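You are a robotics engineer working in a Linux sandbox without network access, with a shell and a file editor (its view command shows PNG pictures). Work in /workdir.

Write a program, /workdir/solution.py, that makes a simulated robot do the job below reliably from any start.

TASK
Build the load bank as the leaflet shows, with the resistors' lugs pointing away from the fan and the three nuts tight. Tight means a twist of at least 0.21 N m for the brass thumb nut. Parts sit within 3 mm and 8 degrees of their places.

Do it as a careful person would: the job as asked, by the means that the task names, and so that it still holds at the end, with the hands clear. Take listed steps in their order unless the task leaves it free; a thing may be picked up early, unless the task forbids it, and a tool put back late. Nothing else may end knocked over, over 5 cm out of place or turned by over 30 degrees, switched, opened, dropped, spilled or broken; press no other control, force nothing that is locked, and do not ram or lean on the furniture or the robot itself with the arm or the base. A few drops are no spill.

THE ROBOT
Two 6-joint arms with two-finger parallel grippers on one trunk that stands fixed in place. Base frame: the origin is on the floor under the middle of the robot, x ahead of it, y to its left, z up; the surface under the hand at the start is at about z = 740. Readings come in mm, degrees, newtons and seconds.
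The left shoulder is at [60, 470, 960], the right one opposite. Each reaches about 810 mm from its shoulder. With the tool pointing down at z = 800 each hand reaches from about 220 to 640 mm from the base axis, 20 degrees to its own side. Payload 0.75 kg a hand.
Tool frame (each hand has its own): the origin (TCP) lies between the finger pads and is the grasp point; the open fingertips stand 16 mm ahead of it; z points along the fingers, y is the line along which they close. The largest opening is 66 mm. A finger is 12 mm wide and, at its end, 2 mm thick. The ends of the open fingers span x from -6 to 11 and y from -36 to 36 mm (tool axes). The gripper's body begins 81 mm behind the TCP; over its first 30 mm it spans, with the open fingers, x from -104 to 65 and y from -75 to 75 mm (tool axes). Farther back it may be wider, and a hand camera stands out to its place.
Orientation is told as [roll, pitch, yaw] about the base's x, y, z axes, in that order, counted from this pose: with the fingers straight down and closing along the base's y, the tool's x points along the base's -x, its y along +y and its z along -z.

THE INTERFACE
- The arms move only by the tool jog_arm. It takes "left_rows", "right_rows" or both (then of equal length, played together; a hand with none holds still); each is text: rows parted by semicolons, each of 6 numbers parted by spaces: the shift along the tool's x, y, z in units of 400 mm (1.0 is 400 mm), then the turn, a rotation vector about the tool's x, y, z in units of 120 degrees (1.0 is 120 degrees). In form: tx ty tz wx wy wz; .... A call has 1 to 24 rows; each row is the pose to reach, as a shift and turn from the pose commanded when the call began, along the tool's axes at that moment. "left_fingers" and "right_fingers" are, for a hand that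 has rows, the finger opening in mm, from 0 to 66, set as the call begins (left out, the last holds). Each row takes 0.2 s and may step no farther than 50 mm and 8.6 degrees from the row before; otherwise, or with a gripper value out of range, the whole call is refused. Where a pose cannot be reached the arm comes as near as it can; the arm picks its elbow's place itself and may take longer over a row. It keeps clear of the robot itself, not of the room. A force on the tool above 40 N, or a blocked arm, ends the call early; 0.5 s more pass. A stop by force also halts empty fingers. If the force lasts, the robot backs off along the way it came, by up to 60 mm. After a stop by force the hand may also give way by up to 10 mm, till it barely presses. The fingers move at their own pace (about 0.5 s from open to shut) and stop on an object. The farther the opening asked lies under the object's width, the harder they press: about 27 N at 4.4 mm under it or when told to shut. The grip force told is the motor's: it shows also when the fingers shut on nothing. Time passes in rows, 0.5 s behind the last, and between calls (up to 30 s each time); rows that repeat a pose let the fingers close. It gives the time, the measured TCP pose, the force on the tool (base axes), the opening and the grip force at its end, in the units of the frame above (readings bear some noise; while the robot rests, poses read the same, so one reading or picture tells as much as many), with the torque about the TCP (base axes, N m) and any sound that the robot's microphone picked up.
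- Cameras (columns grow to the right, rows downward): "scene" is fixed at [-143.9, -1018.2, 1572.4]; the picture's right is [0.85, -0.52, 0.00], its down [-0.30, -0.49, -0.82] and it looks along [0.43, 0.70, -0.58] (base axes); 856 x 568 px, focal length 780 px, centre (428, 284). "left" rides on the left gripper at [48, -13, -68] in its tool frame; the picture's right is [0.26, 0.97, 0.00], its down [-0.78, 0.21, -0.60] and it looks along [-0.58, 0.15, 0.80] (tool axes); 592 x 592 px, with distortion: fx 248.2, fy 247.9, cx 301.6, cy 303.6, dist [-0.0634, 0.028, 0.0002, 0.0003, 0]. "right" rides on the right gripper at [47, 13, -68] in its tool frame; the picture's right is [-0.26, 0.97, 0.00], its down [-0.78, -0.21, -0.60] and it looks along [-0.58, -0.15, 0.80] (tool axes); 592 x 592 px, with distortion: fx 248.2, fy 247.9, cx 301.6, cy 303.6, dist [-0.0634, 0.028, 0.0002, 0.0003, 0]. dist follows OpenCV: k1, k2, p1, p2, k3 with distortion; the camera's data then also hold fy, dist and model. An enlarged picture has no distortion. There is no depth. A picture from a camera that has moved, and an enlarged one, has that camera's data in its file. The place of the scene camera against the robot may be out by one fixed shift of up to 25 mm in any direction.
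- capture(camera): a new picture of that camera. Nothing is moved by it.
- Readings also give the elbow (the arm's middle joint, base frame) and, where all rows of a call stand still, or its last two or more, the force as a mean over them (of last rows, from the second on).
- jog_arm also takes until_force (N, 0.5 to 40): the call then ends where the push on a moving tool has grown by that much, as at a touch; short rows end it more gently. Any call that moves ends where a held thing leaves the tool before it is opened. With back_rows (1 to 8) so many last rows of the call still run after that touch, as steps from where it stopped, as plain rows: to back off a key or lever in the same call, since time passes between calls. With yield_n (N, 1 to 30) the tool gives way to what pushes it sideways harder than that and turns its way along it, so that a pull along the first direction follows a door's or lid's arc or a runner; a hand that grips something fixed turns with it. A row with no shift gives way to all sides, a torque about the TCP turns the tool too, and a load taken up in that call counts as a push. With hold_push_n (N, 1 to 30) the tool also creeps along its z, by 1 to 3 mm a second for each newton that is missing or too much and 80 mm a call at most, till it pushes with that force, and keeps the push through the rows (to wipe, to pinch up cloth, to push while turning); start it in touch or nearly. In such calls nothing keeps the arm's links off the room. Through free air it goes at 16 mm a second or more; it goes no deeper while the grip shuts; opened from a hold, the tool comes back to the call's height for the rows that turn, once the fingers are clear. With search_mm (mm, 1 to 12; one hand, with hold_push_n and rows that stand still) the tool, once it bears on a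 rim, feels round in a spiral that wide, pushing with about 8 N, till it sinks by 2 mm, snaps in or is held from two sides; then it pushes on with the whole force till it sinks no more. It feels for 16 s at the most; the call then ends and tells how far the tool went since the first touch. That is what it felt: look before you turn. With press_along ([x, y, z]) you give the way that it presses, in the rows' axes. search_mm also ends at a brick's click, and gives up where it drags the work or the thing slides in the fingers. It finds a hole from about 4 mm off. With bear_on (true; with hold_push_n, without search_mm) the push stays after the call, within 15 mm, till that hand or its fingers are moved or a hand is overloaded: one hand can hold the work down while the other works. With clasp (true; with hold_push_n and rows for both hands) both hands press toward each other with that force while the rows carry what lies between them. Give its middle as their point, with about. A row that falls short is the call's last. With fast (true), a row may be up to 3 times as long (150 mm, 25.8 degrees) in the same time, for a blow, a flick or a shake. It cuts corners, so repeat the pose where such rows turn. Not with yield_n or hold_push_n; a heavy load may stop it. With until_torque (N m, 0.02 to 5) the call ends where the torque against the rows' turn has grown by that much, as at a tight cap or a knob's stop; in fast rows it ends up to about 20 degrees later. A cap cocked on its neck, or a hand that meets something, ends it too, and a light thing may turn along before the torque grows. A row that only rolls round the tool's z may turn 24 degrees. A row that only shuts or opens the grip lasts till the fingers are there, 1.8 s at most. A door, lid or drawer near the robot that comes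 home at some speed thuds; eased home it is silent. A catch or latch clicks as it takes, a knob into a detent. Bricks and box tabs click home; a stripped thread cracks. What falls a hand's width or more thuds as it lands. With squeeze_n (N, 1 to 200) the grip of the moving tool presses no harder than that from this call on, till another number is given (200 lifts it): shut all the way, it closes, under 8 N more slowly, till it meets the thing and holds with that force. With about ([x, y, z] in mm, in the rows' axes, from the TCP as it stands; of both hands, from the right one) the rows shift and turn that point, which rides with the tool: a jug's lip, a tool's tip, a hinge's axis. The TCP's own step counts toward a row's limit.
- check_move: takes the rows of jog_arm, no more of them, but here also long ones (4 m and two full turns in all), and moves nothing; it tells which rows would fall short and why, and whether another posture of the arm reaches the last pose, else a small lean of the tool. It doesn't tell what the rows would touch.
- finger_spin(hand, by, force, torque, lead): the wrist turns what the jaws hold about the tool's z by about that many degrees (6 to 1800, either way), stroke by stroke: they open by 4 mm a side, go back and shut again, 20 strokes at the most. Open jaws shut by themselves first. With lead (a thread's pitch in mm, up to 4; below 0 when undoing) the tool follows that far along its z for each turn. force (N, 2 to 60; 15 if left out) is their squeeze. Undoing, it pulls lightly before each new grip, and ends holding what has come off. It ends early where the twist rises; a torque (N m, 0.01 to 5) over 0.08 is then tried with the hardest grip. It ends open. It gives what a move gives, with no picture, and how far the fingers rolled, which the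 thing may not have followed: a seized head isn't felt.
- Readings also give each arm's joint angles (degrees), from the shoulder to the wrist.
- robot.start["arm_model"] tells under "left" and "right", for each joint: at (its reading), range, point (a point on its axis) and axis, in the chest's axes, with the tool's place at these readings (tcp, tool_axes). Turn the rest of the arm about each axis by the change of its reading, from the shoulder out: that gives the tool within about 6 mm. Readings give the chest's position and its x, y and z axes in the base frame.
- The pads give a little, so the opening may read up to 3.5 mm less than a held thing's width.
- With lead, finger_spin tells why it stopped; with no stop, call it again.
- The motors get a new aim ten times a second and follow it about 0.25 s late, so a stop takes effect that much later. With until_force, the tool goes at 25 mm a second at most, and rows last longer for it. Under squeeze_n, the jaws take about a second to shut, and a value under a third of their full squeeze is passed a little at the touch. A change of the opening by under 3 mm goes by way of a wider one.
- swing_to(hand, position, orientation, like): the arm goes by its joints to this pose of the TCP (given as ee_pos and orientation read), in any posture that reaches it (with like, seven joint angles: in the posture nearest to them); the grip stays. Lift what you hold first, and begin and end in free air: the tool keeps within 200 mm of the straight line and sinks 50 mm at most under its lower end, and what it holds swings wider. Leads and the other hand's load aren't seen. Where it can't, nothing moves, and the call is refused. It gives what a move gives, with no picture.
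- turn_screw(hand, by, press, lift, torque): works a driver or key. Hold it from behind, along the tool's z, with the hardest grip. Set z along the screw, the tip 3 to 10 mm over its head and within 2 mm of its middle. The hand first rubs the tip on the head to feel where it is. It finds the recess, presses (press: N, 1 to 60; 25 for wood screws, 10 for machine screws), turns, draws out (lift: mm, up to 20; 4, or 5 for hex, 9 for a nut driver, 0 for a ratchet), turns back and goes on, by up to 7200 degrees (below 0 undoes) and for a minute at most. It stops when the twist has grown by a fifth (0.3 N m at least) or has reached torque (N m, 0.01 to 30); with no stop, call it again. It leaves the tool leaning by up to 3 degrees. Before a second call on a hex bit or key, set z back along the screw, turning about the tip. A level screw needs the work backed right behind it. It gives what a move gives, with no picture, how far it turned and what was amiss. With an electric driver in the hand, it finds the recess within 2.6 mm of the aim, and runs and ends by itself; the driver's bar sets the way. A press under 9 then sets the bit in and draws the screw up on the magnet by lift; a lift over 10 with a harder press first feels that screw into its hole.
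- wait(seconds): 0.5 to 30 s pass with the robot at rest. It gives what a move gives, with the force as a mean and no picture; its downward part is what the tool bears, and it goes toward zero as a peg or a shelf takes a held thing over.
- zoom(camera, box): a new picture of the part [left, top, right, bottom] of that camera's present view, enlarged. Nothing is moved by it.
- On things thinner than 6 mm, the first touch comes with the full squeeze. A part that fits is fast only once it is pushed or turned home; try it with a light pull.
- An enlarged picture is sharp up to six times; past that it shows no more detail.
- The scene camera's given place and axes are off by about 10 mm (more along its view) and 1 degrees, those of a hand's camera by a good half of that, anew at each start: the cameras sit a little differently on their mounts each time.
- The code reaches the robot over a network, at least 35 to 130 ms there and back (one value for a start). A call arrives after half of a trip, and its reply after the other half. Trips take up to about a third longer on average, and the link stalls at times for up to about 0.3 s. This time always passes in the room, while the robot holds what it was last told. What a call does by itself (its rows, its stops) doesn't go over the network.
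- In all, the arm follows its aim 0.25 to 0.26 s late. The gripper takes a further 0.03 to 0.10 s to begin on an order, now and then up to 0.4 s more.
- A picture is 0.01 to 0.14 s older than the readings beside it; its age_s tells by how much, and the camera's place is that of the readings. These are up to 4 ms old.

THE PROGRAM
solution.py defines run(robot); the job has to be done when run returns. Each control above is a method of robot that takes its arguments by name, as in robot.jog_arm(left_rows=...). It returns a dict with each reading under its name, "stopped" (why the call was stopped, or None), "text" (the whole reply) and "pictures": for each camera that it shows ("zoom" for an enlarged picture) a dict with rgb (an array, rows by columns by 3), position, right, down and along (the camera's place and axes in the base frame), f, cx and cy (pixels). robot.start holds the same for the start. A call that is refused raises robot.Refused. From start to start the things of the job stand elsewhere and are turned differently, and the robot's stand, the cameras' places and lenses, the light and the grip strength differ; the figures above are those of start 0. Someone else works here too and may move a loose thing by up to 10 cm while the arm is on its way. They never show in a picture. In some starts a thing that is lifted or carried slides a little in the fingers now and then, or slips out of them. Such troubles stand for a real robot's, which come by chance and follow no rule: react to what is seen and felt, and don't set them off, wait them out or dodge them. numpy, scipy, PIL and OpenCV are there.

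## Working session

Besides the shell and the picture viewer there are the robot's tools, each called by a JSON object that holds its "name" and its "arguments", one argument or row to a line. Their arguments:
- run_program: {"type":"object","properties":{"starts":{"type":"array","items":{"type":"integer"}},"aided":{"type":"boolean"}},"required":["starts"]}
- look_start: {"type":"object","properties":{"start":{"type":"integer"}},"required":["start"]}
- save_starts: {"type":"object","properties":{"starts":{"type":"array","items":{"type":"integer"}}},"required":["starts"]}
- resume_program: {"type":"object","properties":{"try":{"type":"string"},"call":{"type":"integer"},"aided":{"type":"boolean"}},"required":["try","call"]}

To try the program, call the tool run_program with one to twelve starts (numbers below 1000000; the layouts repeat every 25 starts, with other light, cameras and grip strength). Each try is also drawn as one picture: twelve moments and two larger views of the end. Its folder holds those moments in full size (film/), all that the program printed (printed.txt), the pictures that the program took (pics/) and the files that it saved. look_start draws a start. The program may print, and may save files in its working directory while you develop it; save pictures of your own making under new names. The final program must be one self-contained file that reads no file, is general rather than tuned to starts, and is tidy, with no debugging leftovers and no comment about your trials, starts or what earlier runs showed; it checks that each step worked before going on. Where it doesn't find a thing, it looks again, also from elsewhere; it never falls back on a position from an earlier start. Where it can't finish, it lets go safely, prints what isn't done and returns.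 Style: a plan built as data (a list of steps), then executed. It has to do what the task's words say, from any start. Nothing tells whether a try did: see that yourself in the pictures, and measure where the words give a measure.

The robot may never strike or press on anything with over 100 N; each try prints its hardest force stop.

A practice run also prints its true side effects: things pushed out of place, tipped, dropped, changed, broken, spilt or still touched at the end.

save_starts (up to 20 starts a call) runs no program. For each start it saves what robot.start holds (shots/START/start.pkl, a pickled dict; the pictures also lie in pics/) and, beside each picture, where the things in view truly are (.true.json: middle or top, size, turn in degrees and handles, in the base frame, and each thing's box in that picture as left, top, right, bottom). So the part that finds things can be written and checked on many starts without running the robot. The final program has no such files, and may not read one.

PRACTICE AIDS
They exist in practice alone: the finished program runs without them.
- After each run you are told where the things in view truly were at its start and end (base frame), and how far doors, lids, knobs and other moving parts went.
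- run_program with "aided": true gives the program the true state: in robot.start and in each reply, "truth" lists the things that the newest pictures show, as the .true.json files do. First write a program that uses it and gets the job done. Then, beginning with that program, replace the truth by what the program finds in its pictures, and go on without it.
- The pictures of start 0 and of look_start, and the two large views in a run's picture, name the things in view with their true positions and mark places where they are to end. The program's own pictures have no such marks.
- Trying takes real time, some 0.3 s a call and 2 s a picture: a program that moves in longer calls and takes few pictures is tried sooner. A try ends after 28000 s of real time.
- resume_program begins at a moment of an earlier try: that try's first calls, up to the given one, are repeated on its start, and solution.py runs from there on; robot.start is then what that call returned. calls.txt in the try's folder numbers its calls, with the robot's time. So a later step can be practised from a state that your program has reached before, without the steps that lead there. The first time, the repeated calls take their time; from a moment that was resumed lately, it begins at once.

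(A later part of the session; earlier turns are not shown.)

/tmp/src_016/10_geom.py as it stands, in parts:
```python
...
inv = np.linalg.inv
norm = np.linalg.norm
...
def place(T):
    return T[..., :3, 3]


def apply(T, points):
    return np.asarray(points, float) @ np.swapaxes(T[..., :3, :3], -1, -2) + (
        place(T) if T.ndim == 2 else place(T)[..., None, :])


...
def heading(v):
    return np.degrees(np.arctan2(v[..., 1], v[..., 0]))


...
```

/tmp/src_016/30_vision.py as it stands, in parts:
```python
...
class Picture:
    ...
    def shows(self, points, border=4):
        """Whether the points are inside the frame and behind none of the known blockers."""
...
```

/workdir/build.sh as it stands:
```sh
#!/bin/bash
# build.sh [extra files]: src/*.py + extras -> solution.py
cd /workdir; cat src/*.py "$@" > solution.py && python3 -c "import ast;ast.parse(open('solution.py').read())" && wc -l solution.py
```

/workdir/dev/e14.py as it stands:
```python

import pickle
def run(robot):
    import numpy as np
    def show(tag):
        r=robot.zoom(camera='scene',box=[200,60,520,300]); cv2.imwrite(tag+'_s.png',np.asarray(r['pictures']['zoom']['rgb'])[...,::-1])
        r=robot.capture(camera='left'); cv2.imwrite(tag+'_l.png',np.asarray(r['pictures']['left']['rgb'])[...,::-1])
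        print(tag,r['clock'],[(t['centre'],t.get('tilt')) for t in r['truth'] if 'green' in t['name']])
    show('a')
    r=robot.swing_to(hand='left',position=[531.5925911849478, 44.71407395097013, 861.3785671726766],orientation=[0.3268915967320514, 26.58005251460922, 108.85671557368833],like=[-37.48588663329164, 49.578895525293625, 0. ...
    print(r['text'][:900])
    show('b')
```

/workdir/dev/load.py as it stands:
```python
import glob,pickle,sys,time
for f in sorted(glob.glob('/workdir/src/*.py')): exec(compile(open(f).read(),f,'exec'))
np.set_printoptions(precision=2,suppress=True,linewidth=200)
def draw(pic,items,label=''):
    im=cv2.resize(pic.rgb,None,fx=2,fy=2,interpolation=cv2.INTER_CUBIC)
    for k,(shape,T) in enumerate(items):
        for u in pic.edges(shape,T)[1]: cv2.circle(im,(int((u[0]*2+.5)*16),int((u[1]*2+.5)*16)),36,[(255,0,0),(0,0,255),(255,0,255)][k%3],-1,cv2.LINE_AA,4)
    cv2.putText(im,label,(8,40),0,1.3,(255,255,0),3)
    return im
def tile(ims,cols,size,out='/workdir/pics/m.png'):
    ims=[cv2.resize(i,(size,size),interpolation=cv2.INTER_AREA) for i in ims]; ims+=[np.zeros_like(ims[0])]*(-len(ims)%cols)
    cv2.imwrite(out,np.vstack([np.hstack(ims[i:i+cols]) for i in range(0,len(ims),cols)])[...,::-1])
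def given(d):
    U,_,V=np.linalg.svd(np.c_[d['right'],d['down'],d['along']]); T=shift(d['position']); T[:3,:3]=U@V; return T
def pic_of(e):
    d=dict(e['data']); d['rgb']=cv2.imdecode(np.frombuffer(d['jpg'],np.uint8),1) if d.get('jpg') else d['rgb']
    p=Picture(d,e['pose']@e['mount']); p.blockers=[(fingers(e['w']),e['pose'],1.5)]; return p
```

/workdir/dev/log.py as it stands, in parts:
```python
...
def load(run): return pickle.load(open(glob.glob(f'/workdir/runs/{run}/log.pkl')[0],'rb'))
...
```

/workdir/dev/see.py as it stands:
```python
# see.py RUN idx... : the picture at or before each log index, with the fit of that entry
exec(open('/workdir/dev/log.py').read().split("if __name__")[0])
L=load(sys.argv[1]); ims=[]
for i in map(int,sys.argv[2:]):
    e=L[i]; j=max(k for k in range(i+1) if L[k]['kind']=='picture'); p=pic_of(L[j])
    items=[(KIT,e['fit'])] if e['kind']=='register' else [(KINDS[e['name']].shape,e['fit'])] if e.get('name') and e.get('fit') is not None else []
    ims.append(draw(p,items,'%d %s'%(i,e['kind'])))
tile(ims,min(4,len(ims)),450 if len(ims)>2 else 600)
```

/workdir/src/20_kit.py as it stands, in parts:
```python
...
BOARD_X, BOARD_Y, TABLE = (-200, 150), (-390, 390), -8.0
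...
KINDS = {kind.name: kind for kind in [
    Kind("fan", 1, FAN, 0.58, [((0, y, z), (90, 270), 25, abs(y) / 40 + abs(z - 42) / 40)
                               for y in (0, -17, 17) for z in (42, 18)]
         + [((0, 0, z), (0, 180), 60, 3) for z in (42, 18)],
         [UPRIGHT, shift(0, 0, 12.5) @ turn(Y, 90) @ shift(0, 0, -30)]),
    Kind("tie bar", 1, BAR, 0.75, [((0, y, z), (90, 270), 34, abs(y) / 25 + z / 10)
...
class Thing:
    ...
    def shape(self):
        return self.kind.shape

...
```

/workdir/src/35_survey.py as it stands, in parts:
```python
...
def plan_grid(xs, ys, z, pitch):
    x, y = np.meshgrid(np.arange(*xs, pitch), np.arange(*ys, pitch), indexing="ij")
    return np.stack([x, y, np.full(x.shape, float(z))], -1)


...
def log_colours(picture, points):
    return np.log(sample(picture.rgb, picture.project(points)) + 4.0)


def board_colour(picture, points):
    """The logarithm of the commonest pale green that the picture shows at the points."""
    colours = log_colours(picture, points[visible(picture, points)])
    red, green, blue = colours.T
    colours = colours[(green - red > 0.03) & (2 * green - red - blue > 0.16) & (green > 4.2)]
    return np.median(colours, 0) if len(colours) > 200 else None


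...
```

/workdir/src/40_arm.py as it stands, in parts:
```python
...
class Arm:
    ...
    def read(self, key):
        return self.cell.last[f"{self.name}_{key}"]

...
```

{"name": "resume_program", "arguments": {
  "try": "019_start4",
  "call": 199,
  "aided": true
}}

```text
start 4: the program crashed; ended at 269 s after 2 calls; force stops 0; side effects: none; picture: runs/020_start4/film.png
truly, at the start (base frame, mm): ceramic bush middle [541.0, 121.0, 756.0], turned -152.0 degrees; ceramic bush middle [395.0, -370.0, 758.0], turned 180.0 degrees; green resistor middle [526.0, 42.0, 793.0], turned 167.0 degrees; ceramic bush middle [353.0, -75.0, 756.0], turned -168.0 degrees; ceramic bush middle [395.0, -430.0, 758.0], turned 180.0 degrees; brown resistor middle [322.0, -411.0, 793.0], turned -148.0 degrees; ceramic bush middle [439.0, 10.0, 756.0], turned -3.0 degrees; ceramic bush middle [395.0, -490.0, 758.0], turned 180.0 degrees; black resistor middle [350.0, 164.0, 793.0], turned 13.0 degrees; red tie bar middle [595.0, 60.0, 763.0], turned -90.0 degrees; cooling fan middle [641.0, -454.0, 778.0], turned 112.0 degrees; brass thumb nut middle [310.0, -249.0, 751.0], turned 52.0 degrees; brass thumb nut middle [351.0, -172.0, 755.0], turned 152.0 degrees; brass thumb nut middle [525.0, -487.0, 755.0], turned 64.0 degrees; load bank kit board middle [495.0, -190.0, 750.0], turned -90.0 degrees; load bank base middle [520.0, -190.0, 818.0], turned -90.0 degrees
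truly, at the end (base frame, mm): ceramic bush middle [495.0, -255.0, 766.0], turned -77.0 degrees; ceramic bush middle [395.0, -370.0, 758.0], turned 180.0 degrees; green resistor middle [526.0, 42.0, 793.0], turned 167.0 degrees; ceramic bush middle [495.0, -190.0, 766.0], turned -168.0 degrees; ceramic bush middle [395.0, -430.0, 758.0], turned 180.0 degrees; brown resistor middle [322.0, -411.0, 793.0], turned -148.0 degrees; ceramic bush middle [495.0, -125.0, 766.0], turned -78.0 degrees; ceramic bush middle [395.0, -490.0, 758.0], turned 180.0 degrees; black resistor middle [350.0, 164.0, 793.0], turned 13.0 degrees; red tie bar middle [595.0, 60.0, 763.0], turned -90.0 degrees; cooling fan middle [561.0, -190.0, 788.0], turned -90.0 degrees; brass thumb nut middle [309.0, -249.0, 751.0], turned 52.0 degrees; brass thumb nut middle [351.0, -172.0, 755.0], turned 152.0 degrees; brass thumb nut middle [525.0, -487.0, 755.0], turned 64.0 degrees; load bank base middle [520.0, -190.0, 818.0], turned -90.0 degrees; load bank kit board middle [495.0, -190.0, 750.0], turned -90.0 degrees
Traceback (most recent call last):
  File "solution.py", line 2328, in run
    show('a')
    ~~~~^^^^^
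  File "solution.py", line 2327, in show
    print(tag,r['clock'],[(t['centre'],t.get('tilt')) for t in r['truth'] if 'green' in t['name']])
              ~^^^^^^^^^
KeyError: 'clock'
```

```bash
cd /workdir && sed -i "s/print(tag,r\['clock'\],/print(tag,/" dev/e14.py && ./build.sh dev/e14.py
```

```text
2331 solution.py
```

{"name": "resume_program", "arguments": {
  "try": "019_start4",
  "call": 199,
  "aided": true
}}

```text
start 4: the program ran to its end; ended at 274 s after 5 calls; force stops 0; side effects: none; picture: runs/021_start4/film.png
truly, at the start (base frame, mm): ceramic bush middle [541.0, 121.0, 756.0], turned -152.0 degrees; ceramic bush middle [395.0, -370.0, 758.0], turned 180.0 degrees; green resistor middle [526.0, 42.0, 793.0], turned 167.0 degrees; ceramic bush middle [353.0, -75.0, 756.0], turned -168.0 degrees; ceramic bush middle [395.0, -430.0, 758.0], turned 180.0 degrees; brown resistor middle [322.0, -411.0, 793.0], turned -148.0 degrees; ceramic bush middle [439.0, 10.0, 756.0], turned -3.0 degrees; ceramic bush middle [395.0, -490.0, 758.0], turned 180.0 degrees; black resistor middle [350.0, 164.0, 793.0], turned 13.0 degrees; red tie bar middle [595.0, 60.0, 763.0], turned -90.0 degrees; cooling fan middle [641.0, -454.0, 778.0], turned 112.0 degrees; brass thumb nut middle [310.0, -249.0, 751.0], turned 52.0 degrees; brass thumb nut middle [351.0, -172.0, 755.0], turned 152.0 degrees; brass thumb nut middle [525.0, -487.0, 755.0], turned 64.0 degrees; load bank kit board middle [495.0, -190.0, 750.0], turned -90.0 degrees; load bank base middle [520.0, -190.0, 818.0], turned -90.0 degrees
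truly, at the end (base frame, mm): ceramic bush middle [495.0, -255.0, 766.0], turned -77.0 degrees; ceramic bush middle [395.0, -370.0, 758.0], turned 180.0 degrees; green resistor middle [572.0, 45.0, 778.0], turned 146.0 degrees; ceramic bush middle [495.0, -190.0, 766.0], turned -168.0 degrees; ceramic bush middle [395.0, -430.0, 758.0], turned 180.0 degrees; brown resistor middle [322.0, -411.0, 793.0], turned -148.0 degrees; ceramic bush middle [495.0, -125.0, 766.0], turned -78.0 degrees; ceramic bush middle [395.0, -490.0, 758.0], turned 180.0 degrees; black resistor middle [350.0, 164.0, 793.0], turned 13.0 degrees; red tie bar middle [595.0, 60.0, 763.0], turned -90.0 degrees; cooling fan middle [561.0, -190.0, 788.0], turned -90.0 degrees; brass thumb nut middle [309.0, -249.0, 751.0], turned 52.0 degrees; brass thumb nut middle [351.0, -172.0, 755.0], turned 152.0 degrees; brass thumb nut middle [525.0, -487.0, 755.0], turned 64.0 degrees; load bank base middle [520.0, -190.0, 818.0], turned -90.0 degrees; load bank kit board middle [495.0, -190.0, 750.0], turned -90.0 degrees
a [([526.0, 42.0, 793.0], 0)]
clock: 273.7
left_ee_pos: [524.0, 47.8, 825.9]
left_orientation: [2.5, 23.9, 109.8]
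left_force: [10.7, -8.6, -6.9]
left_wrist_torque: [-0.14, -0.13, 0.13]
left_width: 48.0
left_gripper_force: 0.1
left_joint angles: [37.6, 52.6, 0.0, 54.2, -161.9, -55.3, -41.1]
left_elbow: [277.4, 303.8, 1095.8]
right_ee_pos: [269.4, -440.3, 1070.1]
right_orientation: [0.0, -0.4, 8.0]
right_force: [5.8, 1.7, 1.5]
right_wrist_torque: [0.02, 0.16, 0.02]
right_width: 40.0
right_gripper_force: 0.0
right_joint angles: [8.0, -28.2, 0.0, 114.9, 0.0, 92.9, 0.0]
right_elbow: [-29.6, -480.6, 1251.9]
chest position: [-0.0, 0.1, 960.0]
chest axes: [[1.0, 0.0, 0.0], [0.0, 1.0, 0.0], [0.0, 0.0, 1.0]]
b [([572.0, 45.0, 778.0], 67)]
```

```bash
cd /workdir; cat src/35_survey.py
```

```text
# ======================================================================================
# Finding things: colours in plan views tell where to look closely.
# ======================================================================================

def step_up(x, low, high):
    return np.clip((x - low) / (high - low), 0, 1)


def plan_grid(xs, ys, z, pitch):
    x, y = np.meshgrid(np.arange(*xs, pitch), np.arange(*ys, pitch), indexing="ij")
    return np.stack([x, y, np.full(x.shape, float(z))], -1)


def visible(picture, points):
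    return picture.shows(points.reshape(-1, 3), 1).reshape(points.shape[:-1])


def log_colours(picture, points):
    return np.log(sample(picture.rgb, picture.project(points)) + 4.0)


def board_colour(picture, points):
    """The logarithm of the commonest pale green that the picture shows at the points."""
    colours = log_colours(picture, points[visible(picture, points)])
    red, green, blue = colours.T
    colours = colours[(green - red > 0.03) & (2 * green - red - blue > 0.16) & (green > 4.2)]
    return np.median(colours, 0) if len(colours) > 200 else None


def find_kit(picture):
    """The kit's rough pose: a pale green board, with a hole in it where the base stands."""
    pitch = 5.0
    grid = plan_grid((0, 1000), (-900, 900), 752, pitch)
    colour = board_colour(picture, grid)
    if colour is None:
        return None
    board = 1 - step_up(np.ptp(log_colours(picture, grid) - colour, axis=-1), 0.09, 0.18)
    evidence = ((board - 0.5) * visible(picture, grid)).astype(np.float32)
    best = -np.inf, None
    patch = plan_grid((-300, 301), (-480, 481), 0, pitch)
    for yaw in range(-24, 25, 3):
        local = apply(turn(Z, -yaw), patch)
        local[..., 2] = 0
        edge = BOARD.hulls[0].distance(local + (0, 0, -4))
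        plate = (np.abs(local[..., 0]) < 65) & (np.abs(local[..., 1]) < 105)
        kernel = np.where(plate, -2, np.where(edge < 0, 1, np.where(edge < 40, -2, 0)))
        scores = cv2.filter2D(evidence, -1, kernel.astype(np.float32), borderType=cv2.BORDER_CONSTANT)
        index = np.unravel_index(np.argmax(scores), scores.shape)
        if scores[index] > best[0]:
            best = scores[index], shift(grid[index] - 4 * Z) @ turn(Z, yaw)
    return best[1] if best[0] > 1500 else None


def floor_height(points):
    """Height of the table, board, plate or bar rest that lies under each point."""
    height = np.full(points.shape[:-1], TABLE)
    for hull in [BOARD.hulls[0], BASE.hulls[0], *PEGS.hulls[-2:]]:
        inside = np.all((points[..., :2] > hull.low[:2]) & (points[..., :2] < hull.high[:2]), -1)
        height[inside] = hull.high[2]
    return height


def grounded(shape, T, eye):
    """The pose moved along the line of sight until the shape rests on what is under it."""
    for _ in range(3):
        points = apply(T, shape.points)
        ray = apply(T, shape.middle) - eye
        T = shift(ray * (floor_height(points) - points[:, 2]).max() / ray[2]) @ T
    return T


def spun(pose, yaws):
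    return list(turn(Z, np.array(yaws, float)) @ pose)


def ways_to_lie(kind, spot):
    """The turns in which a part may lie at a spot: (shape to look for, turns, slack in tilt)."""
    if kind.name == "tie bar":
        return [(BAR, spun(UPRIGHT, range(0, 180, 6)), 1.5)]
    if kind.name == "fan":
        return [(FAN, spun(kind.rests[0], range(0, 180, 10)), 1.5), (FAN, spun(kind.rests[1], range(0, 90, 10)), 2)]
    if kind.name == "resistor":
        return [(TUBE, [UPRIGHT], 1.5), (TUBE, spun(kind.rests[1], range(0, 180, 10)), 4)]
    ways = [(kind.shape, [rest], 1.5) for rest in kind.rests[:2]]
    ways.append((kind.shape, spun(kind.rests[2], range(0, 360, 20)), 12))
    for hull in BOARD.hulls[0], BASE.hulls[0]:
        sides = hull.planes[np.abs(hull.planes[:, 2]) < 0.5]
        beyond = sides[:, :3] @ spot + sides[:, 3]
        if abs(beyond.max()) < 26:
            hinge = np.cross(Z, sides[np.argmax(beyond), :3])
            ways += [(kind.shape, [turn(Z, yaw) @ turn(hinge, tilt) @ rest for tilt in (16, 27, 39, 52)
                                   for yaw in (0, -25, 25)], 10) for rest in kind.rests[:2]]
    return ways


class PlanView:
    """A picture laid out on the bench: where it shows neither bare ground nor a known thing."""

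    PITCH, CORNER = 2.5, np.array([-229.0, -520.0])

    def __init__(self, picture, board):
        self.picture, self.board = picture, board
        self.grid = plan_grid((self.CORNER[0], 250), (self.CORNER[1], 521), 0, self.PITCH)
        self.seen = visible(picture, self.grid) & (angle_between(picture.eye - self.grid, Z) < 56)
        self.seen &= ~self.shadow(RODS_ALONE, UPRIGHT, 1)
        colours = log_colours(picture, self.grid)
        plate, board = (self.shadow(hull.corners) for hull in (BASE.hulls[0], BOARD.hulls[0]))
        pegs = self.shadow(PEGS, UPRIGHT, 1)
        self.odd = np.ones(plate.shape, np.float32)
        for ground, tolerance in ((~board, 0.15), (board & ~plate, 0.08), (plate, 0.12)):
            near = cv2.dilate(ground.astype(np.uint8), np.ones((5, 5))) > 0
            if (ground & self.seen).sum() < 150:
                self.seen &= ~near
                continue
            off = colours - np.median(colours[ground & self.seen], 0)
            light = off.mean(-1)
            odd = np.max([step_up(np.ptp(off, axis=-1), tolerance, 2 * tolerance),
                          step_up(-light, 0.55, 0.8), step_up(light, 0.3, 0.5)], 0)
            self.odd[near] = np.minimum(self.odd, odd)[near]
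            self.seen &= ~(pegs & near & (light < -0.2) & (off[..., 0] - off[..., 1] < 0.6))
        leaflet = self.grid[..., 0] > 178
        self.odd[leaflet] *= 0.7
        self.fresh = cv2.morphologyEx(self.odd * (self.seen & ~leaflet), cv2.MORPH_OPEN, np.ones((4, 4)))

    def shadow(self, shape, T=None, grow=0):
        """The cells that a shape in a pose hides, or the hull of some points."""
        mask, eye = np.zeros(self.grid.shape[:2], np.uint8), self.picture.eye
        for points in [shape] if T is None else [apply(T, hull.corners) for hull in shape.hulls]:
            ground = eye[:2] + (points - eye)[:, :2] * eye[2] / np.maximum(eye[2] - points[:, 2:], 5)
            cells = ((ground - self.CORNER) / self.PITCH).round().astype(np.int32)[:, ::-1]
            cv2.fillConvexPoly(mask, cv2.convexHull(cells), 1)
        return cv2.dilate(mask, np.ones((2 * grow + 1,) * 2)) > 0

    def presence(self, thing):
        """How plainly something stands where the thing's top should be; None if out of view."""
        corners = thing.corners
        if thing.shape is RESISTOR and thing.pose[2, 2] > 0.9:
            corners = corners[corners[:, 2] > corners[:, 2].max() - 4]
        top = self.shadow(corners)
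        seen = top & self.seen & (self.grid[..., 0] < 178)
        return self.odd[seen].mean() if seen.sum() > max(60, 0.6 * top.sum()) else None

    def cover(self, thing):
        self.seen &= ~self.shadow(thing.shape, thing.pose, 2)

    def index(self, spot):
        return tuple(((spot[:2] - self.CORNER) / self.PITCH).round().astype(int))

    def next_spot(self, centre, radius):
        """The middle of the plainest patch within a radius that is not yet accounted for."""
        patches = cv2.GaussianBlur(self.fresh * self.seen, (0, 0), 8 / self.PITCH)
        patches[norm(self.grid[..., :2] - centre[:2], axis=-1) > radius] = 0
        index = np.unravel_index(np.argmax(patches), patches.shape)
        if patches[index] < 0.33:
            return None
        self.fresh[norm(self.grid - self.grid[index], axis=-1) < 20] = 0
        return self.grid[index]

    def lay(self, shape, T, spot):
        """Slides a turned shape about over a spot. Gives the mean evidence under it where that
        is best (below nought for bare ground), and its pose there."""
        eye, evidence = self.picture.eye, np.pad((1.6 * self.odd - 0.6) * self.seen, 100)
        T, score = shift(spot - apply(T, shape.middle)) @ T, -1
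        for _ in range(1 + (shape.radius > 25)):
            T = grounded(shape, T, eye)
            cells = np.argwhere(self.shadow(apply(T, shape.corners)))
            if len(cells) < 20:
                return -1, T
            cells = cells[np.linspace(0, len(cells) - 1, min(len(cells), 170)).astype(int)]
            steps = np.clip(self.index(spot) - cells, -99, 99)
            under = cells + steps[:, None] + 100
            scores = evidence[under[..., 0], under[..., 1]].mean(1)
            score, step = scores.max(), steps[np.argmax(scores)]
            T = shift(*step * self.PITCH * (1 - apply(T, shape.middle)[2] / eye[2]), 0) @ T
        return score, grounded(shape, T, eye)

    def guesses(self, kind, spot):
        """For each way in which a kind of part fits the patch at a spot: shape, poses, slack."""
        found, eye = [], self.picture.eye
        for shape, turns, slack in ways_to_lie(kind, spot):
            laid = sorted((self.lay(shape, T, spot) for T in turns), key=lambda option: -option[0])
            poses = [T for score, T in laid[:8 if shape.radius > 25 else 18] if score > 0.4]
            if shape is TUBE and len(turns) == 1:  # a standing tube mirrors the board; its end shows
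                poses += [grounded(shape, shift(spot + (eye - spot) * z / eye[2] - z * Z), eye) for z in (90, 60, 30)]
            if poses:
                found.append((shape, poses, slack))
        return found


def fit_resting(picture, shape, guesses, slack, reach):
    """The best fit of a shape that rests on the ground near one of the guessed poses."""
    prior = information(8, 8, 1.5 + slack / 12, slack, slack, 12)
    best = Fit(guesses[0])
    for _, T in scan(picture, shape, guesses, reach, reach / 12)[:3]:
        T = grounded(shape, T, picture.eye)
        best = max(best, fit_shape([(picture, shape)], T, T, prior, (4,) + FINE), key=lambda fit: fit.quality)
    return best


def looks_like(kind, picture, T, board):
    """Whether the colours inside a fitted outline, against the board's, suit the kind."""
    points = apply(T, 0.8 * kind.shape.points + 0.2 * kind.shape.middle)
    seen = picture.shows(points)
    if seen.mean() < 0.55:
        return False
    colours = log_colours(picture, points[seen]) - board
    warmth, light = colours[:, 0] - colours[:, 2], np.median(colours.mean(1))
    return {"tie bar": np.median(colours[:, 0] - colours[:, 1]) > 0.7,
            "fan": light < -0.15 and np.percentile(warmth, 85) < 0.35,
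            "bush": light > -0.3 and np.percentile(warmth, 70) < 0.32,
            "nut": np.percentile(warmth, 85) > (0.7 if light < 0.1 else 0.2)
            and np.median(colours[:, 0] - colours[:, 1]) < 0.85}.get(kind.name, True)


def identify(view, picture, spot):
    """The part that a close picture shows at a spot of the plan view, or None."""
    for names in ("tie bar", "resistor", "fan"), ("bush", "nut"):
        found = []
        for kind in (KINDS[name] for name in names):
            for shape, poses, slack in view.guesses(kind, spot):
                fit = fit_resting(picture, shape, poses, slack, 18 if shape.radius > 25 else 12)
                if fit.quality > kind.plain and fit.count > 45 and looks_like(kind, picture, fit.pose, view.board):
                    found.append((fit.quality - kind.plain - 0.05 * (slack > 3), kind, fit.pose))
        if found:
            _, kind, pose = max(found, key=lambda option: option[0])
            return Thing(kind, levelled(kind, grounded(kind.shape, pose, picture.eye)))
    return None


def levelled(kind, T):
    """The pose, set straight about the part's middle if it is nearly one of its rests."""
    for rest in kind.rests:
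        if angle_between(T[2, :3], rest[2, :3]) < 6:
            return about(apply(T, kind.shape.middle), swing(T[:3, :3] @ rest[2, :3], Z)) @ T
    return T


def find_lugs(picture, T):
    """A tube's pose turned about its axis to where the lugs and their brass screws show, and by
    how much that is plainer than any other turn (two for each lug that is beyond doubt)."""
    yaws, eye = np.arange(0, 360, 4.0), apply(inv(T), picture.eye)
    colours = np.log(cv2.GaussianBlur(picture.rgb, (0, 0), 0.35 * picture.scale(place(T))) + 6.0)
    yellow = (colours[..., :2].min(-1) - colours[..., 2]).astype(np.float32)
    near, far = (apply(picture.pose, points) - picture.eye for points in (
        np.r_[ring_points(1.4, 0, 8), ring_points(0.6, 0, 4)], ring_points(5, 0, 16)))
    scores = np.zeros(len(yaws))
    for z in LUG_Z:
        screws = apply(turn(Z, yaws), [(SCREW_X, side * 1.7, z) for side in (-1, 1)])
        screws = screws[np.arange(len(yaws)), np.argmin(norm(screws - eye, axis=2), 1)]
        seen = picture.shows(apply(T, screws)) & ~TUBE.hides(screws, eye, 2)
        inner, outer = (np.percentile(sample(yellow, picture.project(apply(T, screws)[:, None] + ring)), 75, 1)
                        for ring in (near, far))
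        scores += seen * (2.5 * step_up(np.minimum(inner - outer, inner - 0.2), 0.05, 0.45) - 1)
    fits = []
    for _ in range(3):
        k = np.argmax(scores)
        U = T @ turn(Z, yaws[k])
        M = both(U).T
        fit = fit_shape([(picture, LUGS)], U, U, M.T @ information(0.3, 0.3, 0.5, 0.1, 0.1, 6) @ M)
        yaw = heading((inv(T) @ fit.pose)[:3, 0])
        fits.append((scores[k] + 1.5 * (fit.quality - 0.45) * step_up(fit.count, 0, 12), T @ turn(Z, yaw)))
        scores[np.abs(wrap(yaws - yaws[k])) < 26] = -9
    (first, best), (second, _), _ = sorted(fits, key=lambda option: -option[0])
    return best, first - max(second, 0)


def tube_redness(picture, T):
    """Red against green on the side of a tube that faces the camera, and how squarely it does."""
    eye = apply(inv(T), picture.eye) - (0, 0, TUBE_HEIGHT / 2)
    turns = turn(Z, heading(eye) + np.linspace(-35, 35, 8))
    points = apply(T @ turns, [(16, 0, z) for z in range(20, 71, 5)]).reshape(-1, 3)
    seen = picture.shows(points)
    if seen.mean() < 0.5:
        return 0.0, 0.0
    colours = log_colours(picture, points[seen])
    return np.median(colours[:, 0] - colours[:, 1]), norm(unit(eye)[:2])
```

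```bash
cd /workdir && cat src/30_vision.py; python3 dev/log.py 019_start1 "spot,sight" 0 104 | cut -c1-110
```

```text
# ======================================================================================
# Vision: shapes are fitted to the edges in a picture.
# ======================================================================================

ROUGH, FINE = (28, 22, 16, 12, 8, 6, 4), (2.5, 1.6, 1.0, 0.6, 0.4, 0.4)


def information(*sigmas):
    return np.diag(1 / np.square(np.array(sigmas, float)))


class Picture:
    """A picture with its camera's lens and the best known pose of that camera."""

    def __init__(self, data, pose):
        self.rgb, self.pose = np.asarray(data["rgb"], np.uint8), pose
        self.focal = np.array([data["f"], data.get("fy", data["f"])], float)
        self.centre = np.array([data["cx"], data["cy"]], float) - 0.5
        self.distortion = data.get("dist")
        self.size = np.array(self.rgb.shape[1::-1])
        self.lab = cv2.cvtColor(self.rgb.astype(np.float32) / 255, cv2.COLOR_RGB2Lab)
        self.blockers = []
        self.blurred = {}

    @property
    def eye(self):
        return place(self.pose)

    def project(self, points):
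        local = (points - self.eye) @ self.pose[:3, :3]
        u = local[..., :2] / np.maximum(local[..., 2:], 1e-3)
        if self.distortion is not None:
            k1, k2, p1, p2, k3 = self.distortion
            a, b = u[..., :1], u[..., 1:]
            r2 = np.minimum(a * a + b * b, 9)
            u = u * (1 + r2 * (k1 + r2 * (k2 + r2 * k3))) + np.concatenate(
                [2 * p1 * a * b + p2 * (r2 + 2 * a * a), p1 * (r2 + 2 * b * b) + 2 * p2 * a * b], -1)
        return np.clip(u * self.focal + self.centre, -3e4, 3e4)

    def shows(self, points, border=4):
        """Whether the points are inside the frame and behind none of the known blockers."""
        u = self.project(points)
        seen = np.all((u > border) & (u < self.size - 1 - border), -1)
        for shape, T, grow in self.blockers:
            back = inv(T)
            local, eye = apply(back, points), apply(back, self.eye)
            rays = unit(local - eye)
            near = seen & (norm(np.cross(shape.middle - eye, rays), axis=-1) < shape.radius + grow)
            if near.any():
                seen[near] = ~shape.hides(local[near], eye, grow)
        return seen

    def scale(self, point):
        """Pixels per millimetre at a point."""
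        return self.focal[0] / max(30.0, (point - self.eye) @ self.pose[:3, 2])

    def smooth(self, sigma):
        level = max(0, int(round(2 * np.log2(max(sigma, 0.7) / 0.7))))
        if level not in self.blurred:
            self.blurred[level] = cv2.GaussianBlur(self.lab, (0, 0), 0.7 * 2 ** (level / 2))
        return self.blurred[level]

    def edges(self, shape, T):
        """The shape's visible edge samples: points, pixels, normals in the picture and the
        side of those that is brighter."""
        edges = moved(T, shape.edges(apply(inv(T), self.eye)))
        edges = edges[self.shows(edges[:, :3])]
        points = edges[:, :3]
        u = self.project(points)
        normals = unit(self.project(points + 0.01 * edges[:, 3:6]) - u)[:, ::-1] * (1, -1)
        bright = np.sign(np.sum((self.project(points + 0.01 * edges[:, 6:9]) - u) * normals, 1))
        return points, u, normals, bright


def sample(image, u, interpolation=cv2.INTER_LINEAR):
    """The image's values at a stack of pixels."""
    flat = np.asarray(u, np.float32).reshape(-1, 2)
    rows = np.resize(flat, (-(-len(flat) // 512), 512, 2))
    values = cv2.remap(image, rows, None, interpolation, borderMode=cv2.BORDER_REPLICATE)
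    return values.reshape((-1,) + image.shape[2:])[:len(flat)].reshape(u.shape[:-1] + image.shape[2:])


def match_edges(picture, u, normals, bright, reach):
    """For each sample, the offset of the likeliest edge along its normal, and its contrast."""
    pitch = max(1.0, reach / 8)
    offsets = np.arange(-int(reach / pitch) - 2, int(reach / pitch) + 3) * pitch
    along = normals[:, ::-1] * (1, -1)
    grid = (u[:, None, None] + offsets[:, None, None] * normals[:, None, None]
            + np.array([-1.5, 0, 1.5])[:, None] * pitch * along[:, None, None])
    profile = sample(picture.smooth(0.7 * pitch), grid).mean(2)
    step = profile[:, 2:] - profile[:, :-2]
    contrast = norm(step, axis=2) * np.where(step[..., 0] * bright[:, None] < 0, 0.15, 1)
    before, here, after = contrast[:, :-2], contrast[:, 1:-1], contrast[:, 2:]
    offsets = offsets[2:-2]
    peaks = np.where((here >= after) & (here > before), here, 0)
    k = np.argmax(np.sqrt(peaks) * np.exp(-0.5 * (offsets / (0.6 * reach)) ** 2), 1)
    i = np.arange(len(u))
    bend = np.minimum(before[i, k] - 2 * here[i, k] + after[i, k], -1e-6)
    fine = np.clip(0.5 * (before[i, k] - after[i, k]) / bend, -0.5, 0.5)
    return offsets[k] + fine * pitch, peaks[i, k]


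class Fit:
    """A fitted pose, what the picture alone tells about it (as an information matrix and the
    pull that goes with it), and the share and number of edge samples that were found."""

    def __init__(self, pose, info=np.zeros((6, 6)), pull=np.zeros(6), quality=0.0, count=0):
        self.pose, self.info, self.pull, self.quality, self.count = pose, info, pull, quality, count


def fit_shape(views, T, expected, prior, reaches=FINE):
    """Fits one pose to the views, which are (picture, shape) pairs. It begins at T and is
    held toward the expected pose by the prior information."""
    result = Fit(T)
    for reach in reaches:
        rows = [r for r in (edge_equations(*view, T, reach) for view in views) if r is not None]
        if not rows:
            return Fit(T)
        rows = np.concatenate(rows)
        J, (offset, weight, spread, variance, slack) = rows[:, :6], rows[:, 6:].T
        twist = np.zeros(6)
        for width in (3, 1.5, 1, 1):
            w = weight / (1 + ((offset - J @ twist) / (width * spread)) ** 2) / variance
            info = J.T @ (w[:, None] * J)
            twist = np.linalg.solve(info + prior, J.T @ (w * offset) + prior @ difference(expected, T))
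        T = nudge(T, twist)
        left = offset - J @ twist
        found = weight * (np.abs(left) < slack)
        result = Fit(T, info, J.T @ (w * left), found.mean(), found.sum())
    return result


def edge_equations(picture, shape, T, reach):
    """One row for each edge sample: how it moves with the pose, how far off the picture has
    it, its weight, the spread and variance of that offset, and what still counts as a hit."""
    points, u, normals, bright = picture.edges(shape, T)
    if len(points) < 12:
        return None
    scale = picture.scale(points.mean(0))
    reach = max(3.0, reach * scale)
    offset, contrast = match_edges(picture, u, normals, bright, reach)
    slope = np.stack([np.sum((picture.project(points + 0.01 * a) - u) * normals, 1) / 0.01
                      for a in (X, Y, Z)], 1)
    noise = max(0.5, reach / 5), (0.3 + 0.05 * scale) ** 2 * max(1, len(u) / 30), 0.8 + 0.15 * scale
    return np.c_[slope, np.radians(np.cross(points - place(T), slope)), offset,
                 np.clip((contrast - 1.2) / 4, 0, 1), np.tile(noise, (len(u), 1))]


def scan(picture, shape, poses, reach, grain, axes=(X, Y)):
    """Slides each pose along two axes by up to reach, in steps of grain (mm). Gives the best
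    (score, pose) of each, the best first."""
    pitch = max(1.0, 0.8 * grain * picture.scale(apply(poses[0], shape.middle)))
    gradient = [cv2.Sobel(picture.smooth(0.7 * pitch), -1, *order) * (pitch / 4)
                for order in ((1, 0), (0, 1))]
    n = int(reach / grain)
    steps = np.mgrid[-n:n + 1, -n:n + 1].reshape(2, -1).T * grain
    steps = steps[norm(steps, axis=1) <= (n + 0.5) * grain] @ np.array(axes)
    results = []
    for T in poses:
        points, u, normals, bright = picture.edges(shape, T)
        if len(points) < 12:
            continue
        keep = np.linspace(0, len(u) - 1, min(len(u), 110)).astype(int)
        nx, ny = normals[keep, :1].astype(np.float32), normals[keep, 1:].astype(np.float32)
        u = picture.project(points[keep] + steps[:, None])
        gx, gy = (sample(g, u, cv2.INTER_NEAREST) for g in gradient)
        across, along = gx * nx + gy * ny, gx * ny - gy * nx
        response = norm(across, axis=2) * np.where(across[..., 0] * bright[keep] < 0, 0.15, 1)
        scores = np.tanh(np.maximum(response - norm(along, axis=2), 0) / 6).mean(1)
        best = np.argmax(scores - 0.03 * (norm(steps, axis=1) / (reach + 1)) ** 2)
        results.append((scores[best], shift(steps[best]) @ T))
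    return sorted(results, key=lambda r: -r[0])


def find_shape(picture, shape, guesses, reach, prior, axes=(X, Y), tries=4):
    """The best fit of a shape that lies within reach (mm) of one of the guessed poses."""
    grain = max(0.6, reach / 14)
    reaches = tuple(r for r in ROUGH + FINE if r < 2.6 * grain)
    fits = [fit_shape([(picture, shape)], T, T, prior, reaches)
            for _, T in scan(picture, shape, guesses, reach, grain, axes)[:tries]]
    return max(fits, key=lambda fit: fit.quality, default=Fit(guesses[0]))
## 
25 36 l spot [ 86. 315.]
27 36 l spot [ 86.  277.5]
29 36 l spot [-11.5 160. ] resistor [-19. 166.   0.] tilt 0
31 36 l spot [-31.5 367.5] resistor [-47. 359.   0.] tilt 0
33 36 l spot [-126.5  395. ] bush [-132.  389.    0.] tilt 0
35 36 l spot [ 83.5 340. ]
37 36 l spot [-111.5  157.5] nut [-116.  159.    0.] tilt 0
43 45 l spot [ 88.5 252.5] tie bar [ 74. 250.  12.] tilt 0
45 45 l spot [-139.   -87.5] nut [-144.  -82.    0.] tilt 0
47 45 l spot [-214.   45.] bush [-219.   43.   -8.] tilt 0
49 45 l spot [  6.  197.5]
57 56 r spot [151.   37.5] fan [99. 23.  0.] tilt 0
59 56 r spot [-224. -175.] nut [-221. -177.   -8.] tilt 0
61 56 r spot [ -41.5 -172.5] nut [ -49. -172.    0.] tilt 0
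63 56 r spot [-119. -315.] bush [-125. -304.   17.] tilt 180
65 56 r spot [-119.  -252.5] bush [-126. -243.   17.] tilt 180
67 56 r spot [-119. -190.] bush [-126. -183.   17.] tilt 180
73 65 r spot [  83.5 -365. ] resistor [  40. -319.    0.] tilt 0
89 76 l spot [ 53.5 310. ]
```

```bash
cd /workdir && cat > dev/c3.py <<'E'
# colour statistics of every spot identified as bush or nut, against the truth
exec(open('/workdir/dev/log.py').read().split("if __name__")[0])
for f in sorted(glob.glob('runs/01[69]_start*/log.pkl')):
    L=pickle.load(open(f,'rb')); board=None; out=[]
    for i,e in enumerate(L):
        if e['t']>130: break
        if e['kind']=='picture' and e['data'].get('dist') is not None:
            p=pic_of(e); b=board_colour(p,plan_grid(BOARD_X,BOARD_Y,0,4)) if e['t']>20 else None; board=board if b is None else b; tr=e['truth']
            if i<30 and any('bank base' in t['name'] for t in tr): B=np.array([t for t in tr if 'bank base' in t['name']][0]['centre'])-(0,0,70)
        if e['kind']=='spot' and e['name'] in('bush','nut'):
            p=pic_of(L[i-1]); k=KINDS[e['name']]; T=e['fit']
            t=min(tr,key=lambda t:norm(np.array(t['centre'])-B-place(T)))
            pts=apply(T,0.8*k.shape.points+0.2*k.shape.middle); c=log_colours(p,pts[p.shows(pts)])-board; w=c[:,0]-c[:,2]
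            out.append('%s%s l%.2f w%.2f/%.2f/%.2f'%(e['name'][0],'' if e['name'] in t['name'] else '!!%d'%i,np.median(c.mean(1)),*np.percentile(w,(50,70,85))))
    print(f[5:-8],'; '.join(sorted(out)))
E
python3 dev/c3.py; python3 dev/see.py 019_start1 37 45 33
```

```text
016_start1 b l0.15 w0.16/0.17/0.17; b l0.18 w0.15/0.16/0.18; b l0.25 w0.16/0.16/0.17; b l0.26 w0.12/0.17/0.20; b l0.29 w0.14/0.15/0.16; b l0.35 w0.03/0.15/0.22; n l-0.44 w1.11/1.12/1.24; n l-0.46 w1.10/1.10/1.12; n l-0.47 w1.14/1.15/1.16; n!!25 l-0.59 w1.13/1.13/1.14
016_start12 b l0.11 w0.17/0.17/0.17; b l0.25 w0.14/0.15/0.18; b l0.26 w0.16/0.17/0.17; b l0.27 w0.17/0.17/0.17; b l0.30 w0.13/0.15/0.18; b l0.40 w0.12/0.16/0.21; n l-0.24 w1.07/1.08/1.09; n l-0.54 w1.14/1.15/1.16; n l0.01 w0.95/1.01/1.03; n!!25 l-0.49 w1.13/1.13/1.14
016_start3 b l-0.00 w0.17/0.17/0.18; b l0.13 w0.16/0.17/0.17; b l0.16 w0.16/0.17/0.17; b l0.16 w0.17/0.17/0.17; b l0.17 w0.17/0.17/0.17; b l0.22 w0.17/0.17/0.17; n l-0.03 w0.94/0.97/1.00; n l-0.63 w1.14/1.15/1.17; n l-0.64 w1.15/1.16/1.17; n!!25 l-0.55 w1.05/1.07/1.10
016_start5 b l0.14 w0.17/0.17/0.18; b l0.14 w0.17/0.17/0.18; b l0.15 w0.17/0.18/0.18; b l0.29 w0.17/0.17/0.17; b l0.40 w0.11/0.14/0.16; b l0.47 w0.01/0.06/0.18; n l-0.31 w1.15/1.16/1.16; n l-0.32 w1.14/1.15/1.15; n l0.47 w0.01/0.02/0.53; n!!33 l-0.51 w1.12/1.13/1.14
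019_start0 b l0.28 w0.15/0.16/0.17; b l0.29 w0.14/0.14/0.15; b l0.33 w0.12/0.14/0.16; b l0.33 w0.14/0.14/0.17; b l0.39 w0.12/0.14/0.17; b l0.40 w0.06/0.18/0.25; n l-0.37 w1.15/1.15/1.17; n l-0.79 w1.13/1.15/1.19; n l0.07 w0.96/1.02/1.05
019_start1 b l0.18 w0.15/0.16/0.18; b l0.23 w0.14/0.15/0.17; b l0.31 w0.15/0.15/0.16; b l0.33 w0.07/0.14/0.22; b l0.33 w0.11/0.14/0.16; n l-0.45 w1.14/1.15/1.16; n l-0.50 w1.13/1.14/1.17; n l-0.53 w1.11/1.13/1.14; n!!37 l0.27 w0.12/0.17/0.21
019_start10 b l0.15 w0.17/0.18/0.20; b l0.17 w0.16/0.19/0.22; b l0.35 w0.13/0.13/0.14; b l0.36 w0.14/0.14/0.16; b l0.42 w0.10/0.12/0.12; b l0.45 w0.11/0.14/0.19; n l-0.19 w1.09/1.10/1.11; n l-0.41 w1.13/1.15/1.17; n l0.01 w0.69/0.77/0.91
019_start11 b l0.26 w0.17/0.17/0.18; b l0.28 w0.17/0.17/0.17; b l0.33 w0.18/0.18/0.20; b l0.34 w0.17/0.17/0.17; b l0.38 w0.17/0.17/0.17; b l0.40 w0.17/0.17/0.17; n l-0.79 w1.18/1.22/1.27; n l0.13 w0.53/0.59/0.95; n l0.18 w0.20/0.22/0.72
019_start12 b l0.20 w0.16/0.16/0.17; b l0.30 w0.13/0.15/0.18; b l0.33 w0.16/0.16/0.17; b l0.34 w0.13/0.18/0.22; b l0.37 w0.16/0.16/0.17; b l0.39 w0.13/0.15/0.17; n l-0.23 w1.07/1.08/1.08; n l0.02 w0.93/1.00/1.02; n l0.44 w0.32/0.39/0.44
019_start2 b l0.19 w0.17/0.19/0.20; b l0.29 w0.12/0.15/0.20; b l0.44 w0.14/0.16/0.21; b l0.45 w0.15/0.16/0.16; b l0.52 w0.14/0.15/0.15; b l0.57 w0.14/0.15/0.15; n l-0.45 w1.16/1.17/1.18; n l-0.75 w1.20/1.23/1.27; n l0.11 w1.03/1.05/1.07
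019_start3 b l0.13 w0.16/0.17/0.17; b l0.15 w0.16/0.17/0.17; b l0.17 w0.16/0.17/0.17; b l0.29 w0.17/0.17/0.18; b l0.32 w0.17/0.17/0.17; b l0.36 w0.16/0.17/0.17; n l-0.04 w0.94/0.98/1.00; n l-0.47 w1.13/1.14/1.15; n l-0.65 w1.15/1.16/1.17
019_start4 b l0.30 w0.16/0.16/0.17; b l0.33 w0.18/0.18/0.18; b l0.33 w0.18/0.18/0.18; b l0.35 w0.17/0.17/0.18; b l0.37 w0.17/0.18/0.19; b l0.42 w0.17/0.17/0.18; n l-0.32 w1.08/1.09/1.11; n l-0.38 w1.11/1.11/1.13; n l-0.73 w1.10/1.12/1.26
019_start6 b l0.26 w0.15/0.20/0.23; b l0.34 w0.15/0.15/0.15; b l0.36 w0.11/0.16/0.19; b l0.40 w0.05/0.10/0.19; b l0.41 w0.11/0.12/0.13; b l0.44 w0.08/0.08/0.11; n l-0.11 w1.11/1.12/1.12; n l-0.18 w1.09/1.10/1.10; n l-0.65 w1.14/1.32/1.51
019_start7 b l0.26 w0.17/0.17/0.19; b l0.35 w0.16/0.17/0.21; b l0.35 w0.16/0.18/0.20; b l0.35 w0.17/0.17/0.18; b l0.39 w0.16/0.17/0.17; b l0.51 w0.16/0.16/0.16; n l-0.31 w1.10/1.11/1.12; n l-0.34 w1.15/1.15/1.16; n l-0.55 w1.16/1.17/1.24
019_start8 b l0.07 w0.14/0.15/0.18; b l0.11 w0.15/0.16/0.18; b l0.16 w0.16/0.17/0.19; b l0.20 w0.13/0.14/0.16; b l0.26 w0.11/0.11/0.14; b l0.26 w0.11/0.14/0.16; n l-0.19 w1.00/1.04/1.06; n l-0.36 w1.08/1.09/1.09; n l-0.50 w1.14/1.16/1.16
019_start9 b l0.10 w0.16/0.19/0.24; b l0.28 w0.15/0.16/0.16; b l0.30 w0.15/0.16/0.17; b l0.30 w0.16/0.16/0.18; b l0.35 w0.15/0.16/0.16; b l0.36 w0.15/0.17/0.21; n l-0.54 w1.18/1.18/1.21; n l-0.64 w1.21/1.27/1.33; n l0.04 w0.88/0.95/1.00
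```

View /workdir/pics/m.png

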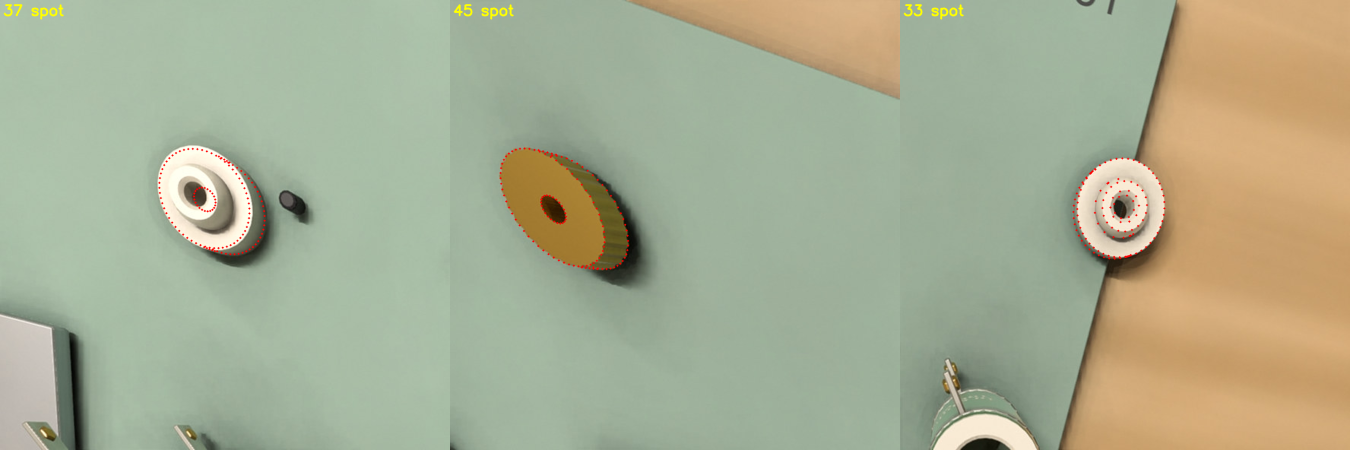

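```bash
cd /workdir && python3 dev/log.py 019_start3 "leg,sight,at grasp,shut,hold,event,inspect,lined up,led in,spot" 68 215 | cut -c1-170 | head -50; python3 - <<'E'
exec(open('/workdir/dev/log.py').read().split("if __name__")[0])
st=pickle.load(open('runs/019_start11/state_06.pkl','rb'))
for k,p,s,l,t in st['things']:
    if k=='resistor': print(k,p.round(2),s,l)
L=load('019_start11'); print([(i,e['name']) for i,e in enumerate(L) if e['kind'] in('spot','sight') and e['name']=='resistor'])
E
```

```text
## 
81 68 r sight q0.75 0.7 0.4 2.7 0.0 -0.0 42.8
## fan in its pocket
83 68 r leg fan c5.1 [ 128. -178.    0.][22. 23.] seat
89 77 r spot [ 158.5 -162.5]
95 80 r sight q0.94 0.6 0.8 -0.2 0.6 0.3 -0.1
101 86 r at grasp 0.2 1.0 -0.6 -0.7 -0.3 0.1 F[20. 13. -2.]
102 88 r shut w24.1 f33.3
103 90 - event what=stopped in row 1 (right hand): the held thing left the tool; the commanded pose is now the measured one|
112 100 l spot [-41.5 190. ]
124 110 r spot [  78.5 -175. ] fan [  55. -201.   13.] tilt 90
125 110 r leg fan c15.5 [  55. -201.   13.][0. 0.][-135.    -80.98   12.5 ]
135 116 r sight q1.00 -0.2 0.4 0.2 0.1 -0.3 -0.2
140 122 r at grasp 0.6 0.5 -0.6 0.3 -0.4 -0.0 F[12.  6. -0.]
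141 123 r shut w58.7 f32.8
142 126 - event what=stopped in row 7 (right hand): the held thing left the tool; the commanded pose is now the measured one|
149 130 r spot [  66. -200.] fan [  29. -211.   13.] tilt 90
150 130 r leg fan c11.1 [  29. -211.   13.][22. 68.][-150.  -55.    0.]
160 135 r sight q0.99 -0.7 -0.4 -0.3 0.0 0.0 0.1
166 141 r at grasp 0.8 0.3 -0.1 0.1 -0.2 0.0 F[30. 15. -7.]
167 142 r shut w58.8 f32.8
170 144 r hold q1.00 -1.2 -0.0 0.2 0.0 -0.2 -0.1
176 152 r hold q0.98 0.1 0.0 0.1 0.1 0.0 0.1
185 163 r leg fan c1.1 [-150.  -54.    0.][22. 23.] seat
191 168 r spot [-126.5  -60. ]
197 172 r sight q0.99 -1.0 -0.5 0.4 -0.5 0.2 -0.0
203 179 r at grasp -0.4 -0.4 -0.1 -0.6 -0.2 -0.1 F[ 2. -1. -2.]
204 180 r shut w24.1 f32.7
207 182 r hold q0.93 -0.3 -0.3 0.5 0.4 -0.6 -0.1
213 188 r hold q0.91 -0.2 -0.2 0.2 0.2 -0.1 -0.0
229 200 r lined up 0.0 0.1 1.1 -0.2 -0.1 0.1 F[ 9.  7. -0.]
231 200 r hold q0.93 -0.0 -0.1 0.0 0.1 0.0 0.0
235 201 r hold q0.87 -0.1 -0.1 0.2 0.1 -0.4 0.0
236 201 r led in beside=1.58 depth=8.26 turned=0.41
240 203 r hold q0.81 -0.1 -0.1 0.0 0.0 -0.1 -0.1
246 207 r sight q0.97 -0.2 -0.7 0.5 -1.0 -0.3 -0.5
247 207 r inspect quality=0.97 count=98.29 miss=[0.76 0.52 1.11]
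## lower bush on the left rod
249 207 l leg bush c1.0 [-48. 363.   0.][30. 30.] seat
resistor [[  -0.85    0.52    0.06 -201.94]
 [  -0.05    0.03   -1.    494.18]
 [  -0.52   -0.85    0.      8.45]
 [   0.      0.      0.      1.  ]] None True
resistor [[ -1.  -0.   0. -25.]
 [  0.  -1.   0.  65.]
 [  0.   0.   1.  20.]
 [  0.   0.   0.   1.]] 4 True
resistor [[ -1.  -0.   0. -25.]
 [  0.  -1.   0.   0.]
 [  0.   0.   1.  20.]
 [  0.   0.   0.   1.]] 5 True
[(29, 'resistor'), (47, 'resistor'), (55, 'resistor'), (63, 'resistor'), (73, 'resistor'), (79, 'resistor'), (356, 'resistor'), (405, 'resistor'), (412, 'resistor'), (419, 'resistor'), (436, 'resistor'), (480, 'resistor')]
```

```bash
cd /workdir && python3 - <<'E'
exec(open('/workdir/dev/log.py').read().split("if __name__")[0])
ims=[]
L=load('019_start11')
for i,e in enumerate(L):
    if e['kind'] in('spot','sight') and e['name']=='resistor' and len(ims)<8:
        j=max(k for k in range(i+1) if L[k]['kind']=='picture'); p=pic_of(L[j]); T=e['fit']
        eye=apply(inv(T),p.eye)
        ims.append(draw(p,[],'%d az %.0f'%(i,heading(eye))))
tile(ims,4,400)
E
```

```text
(no output)
```

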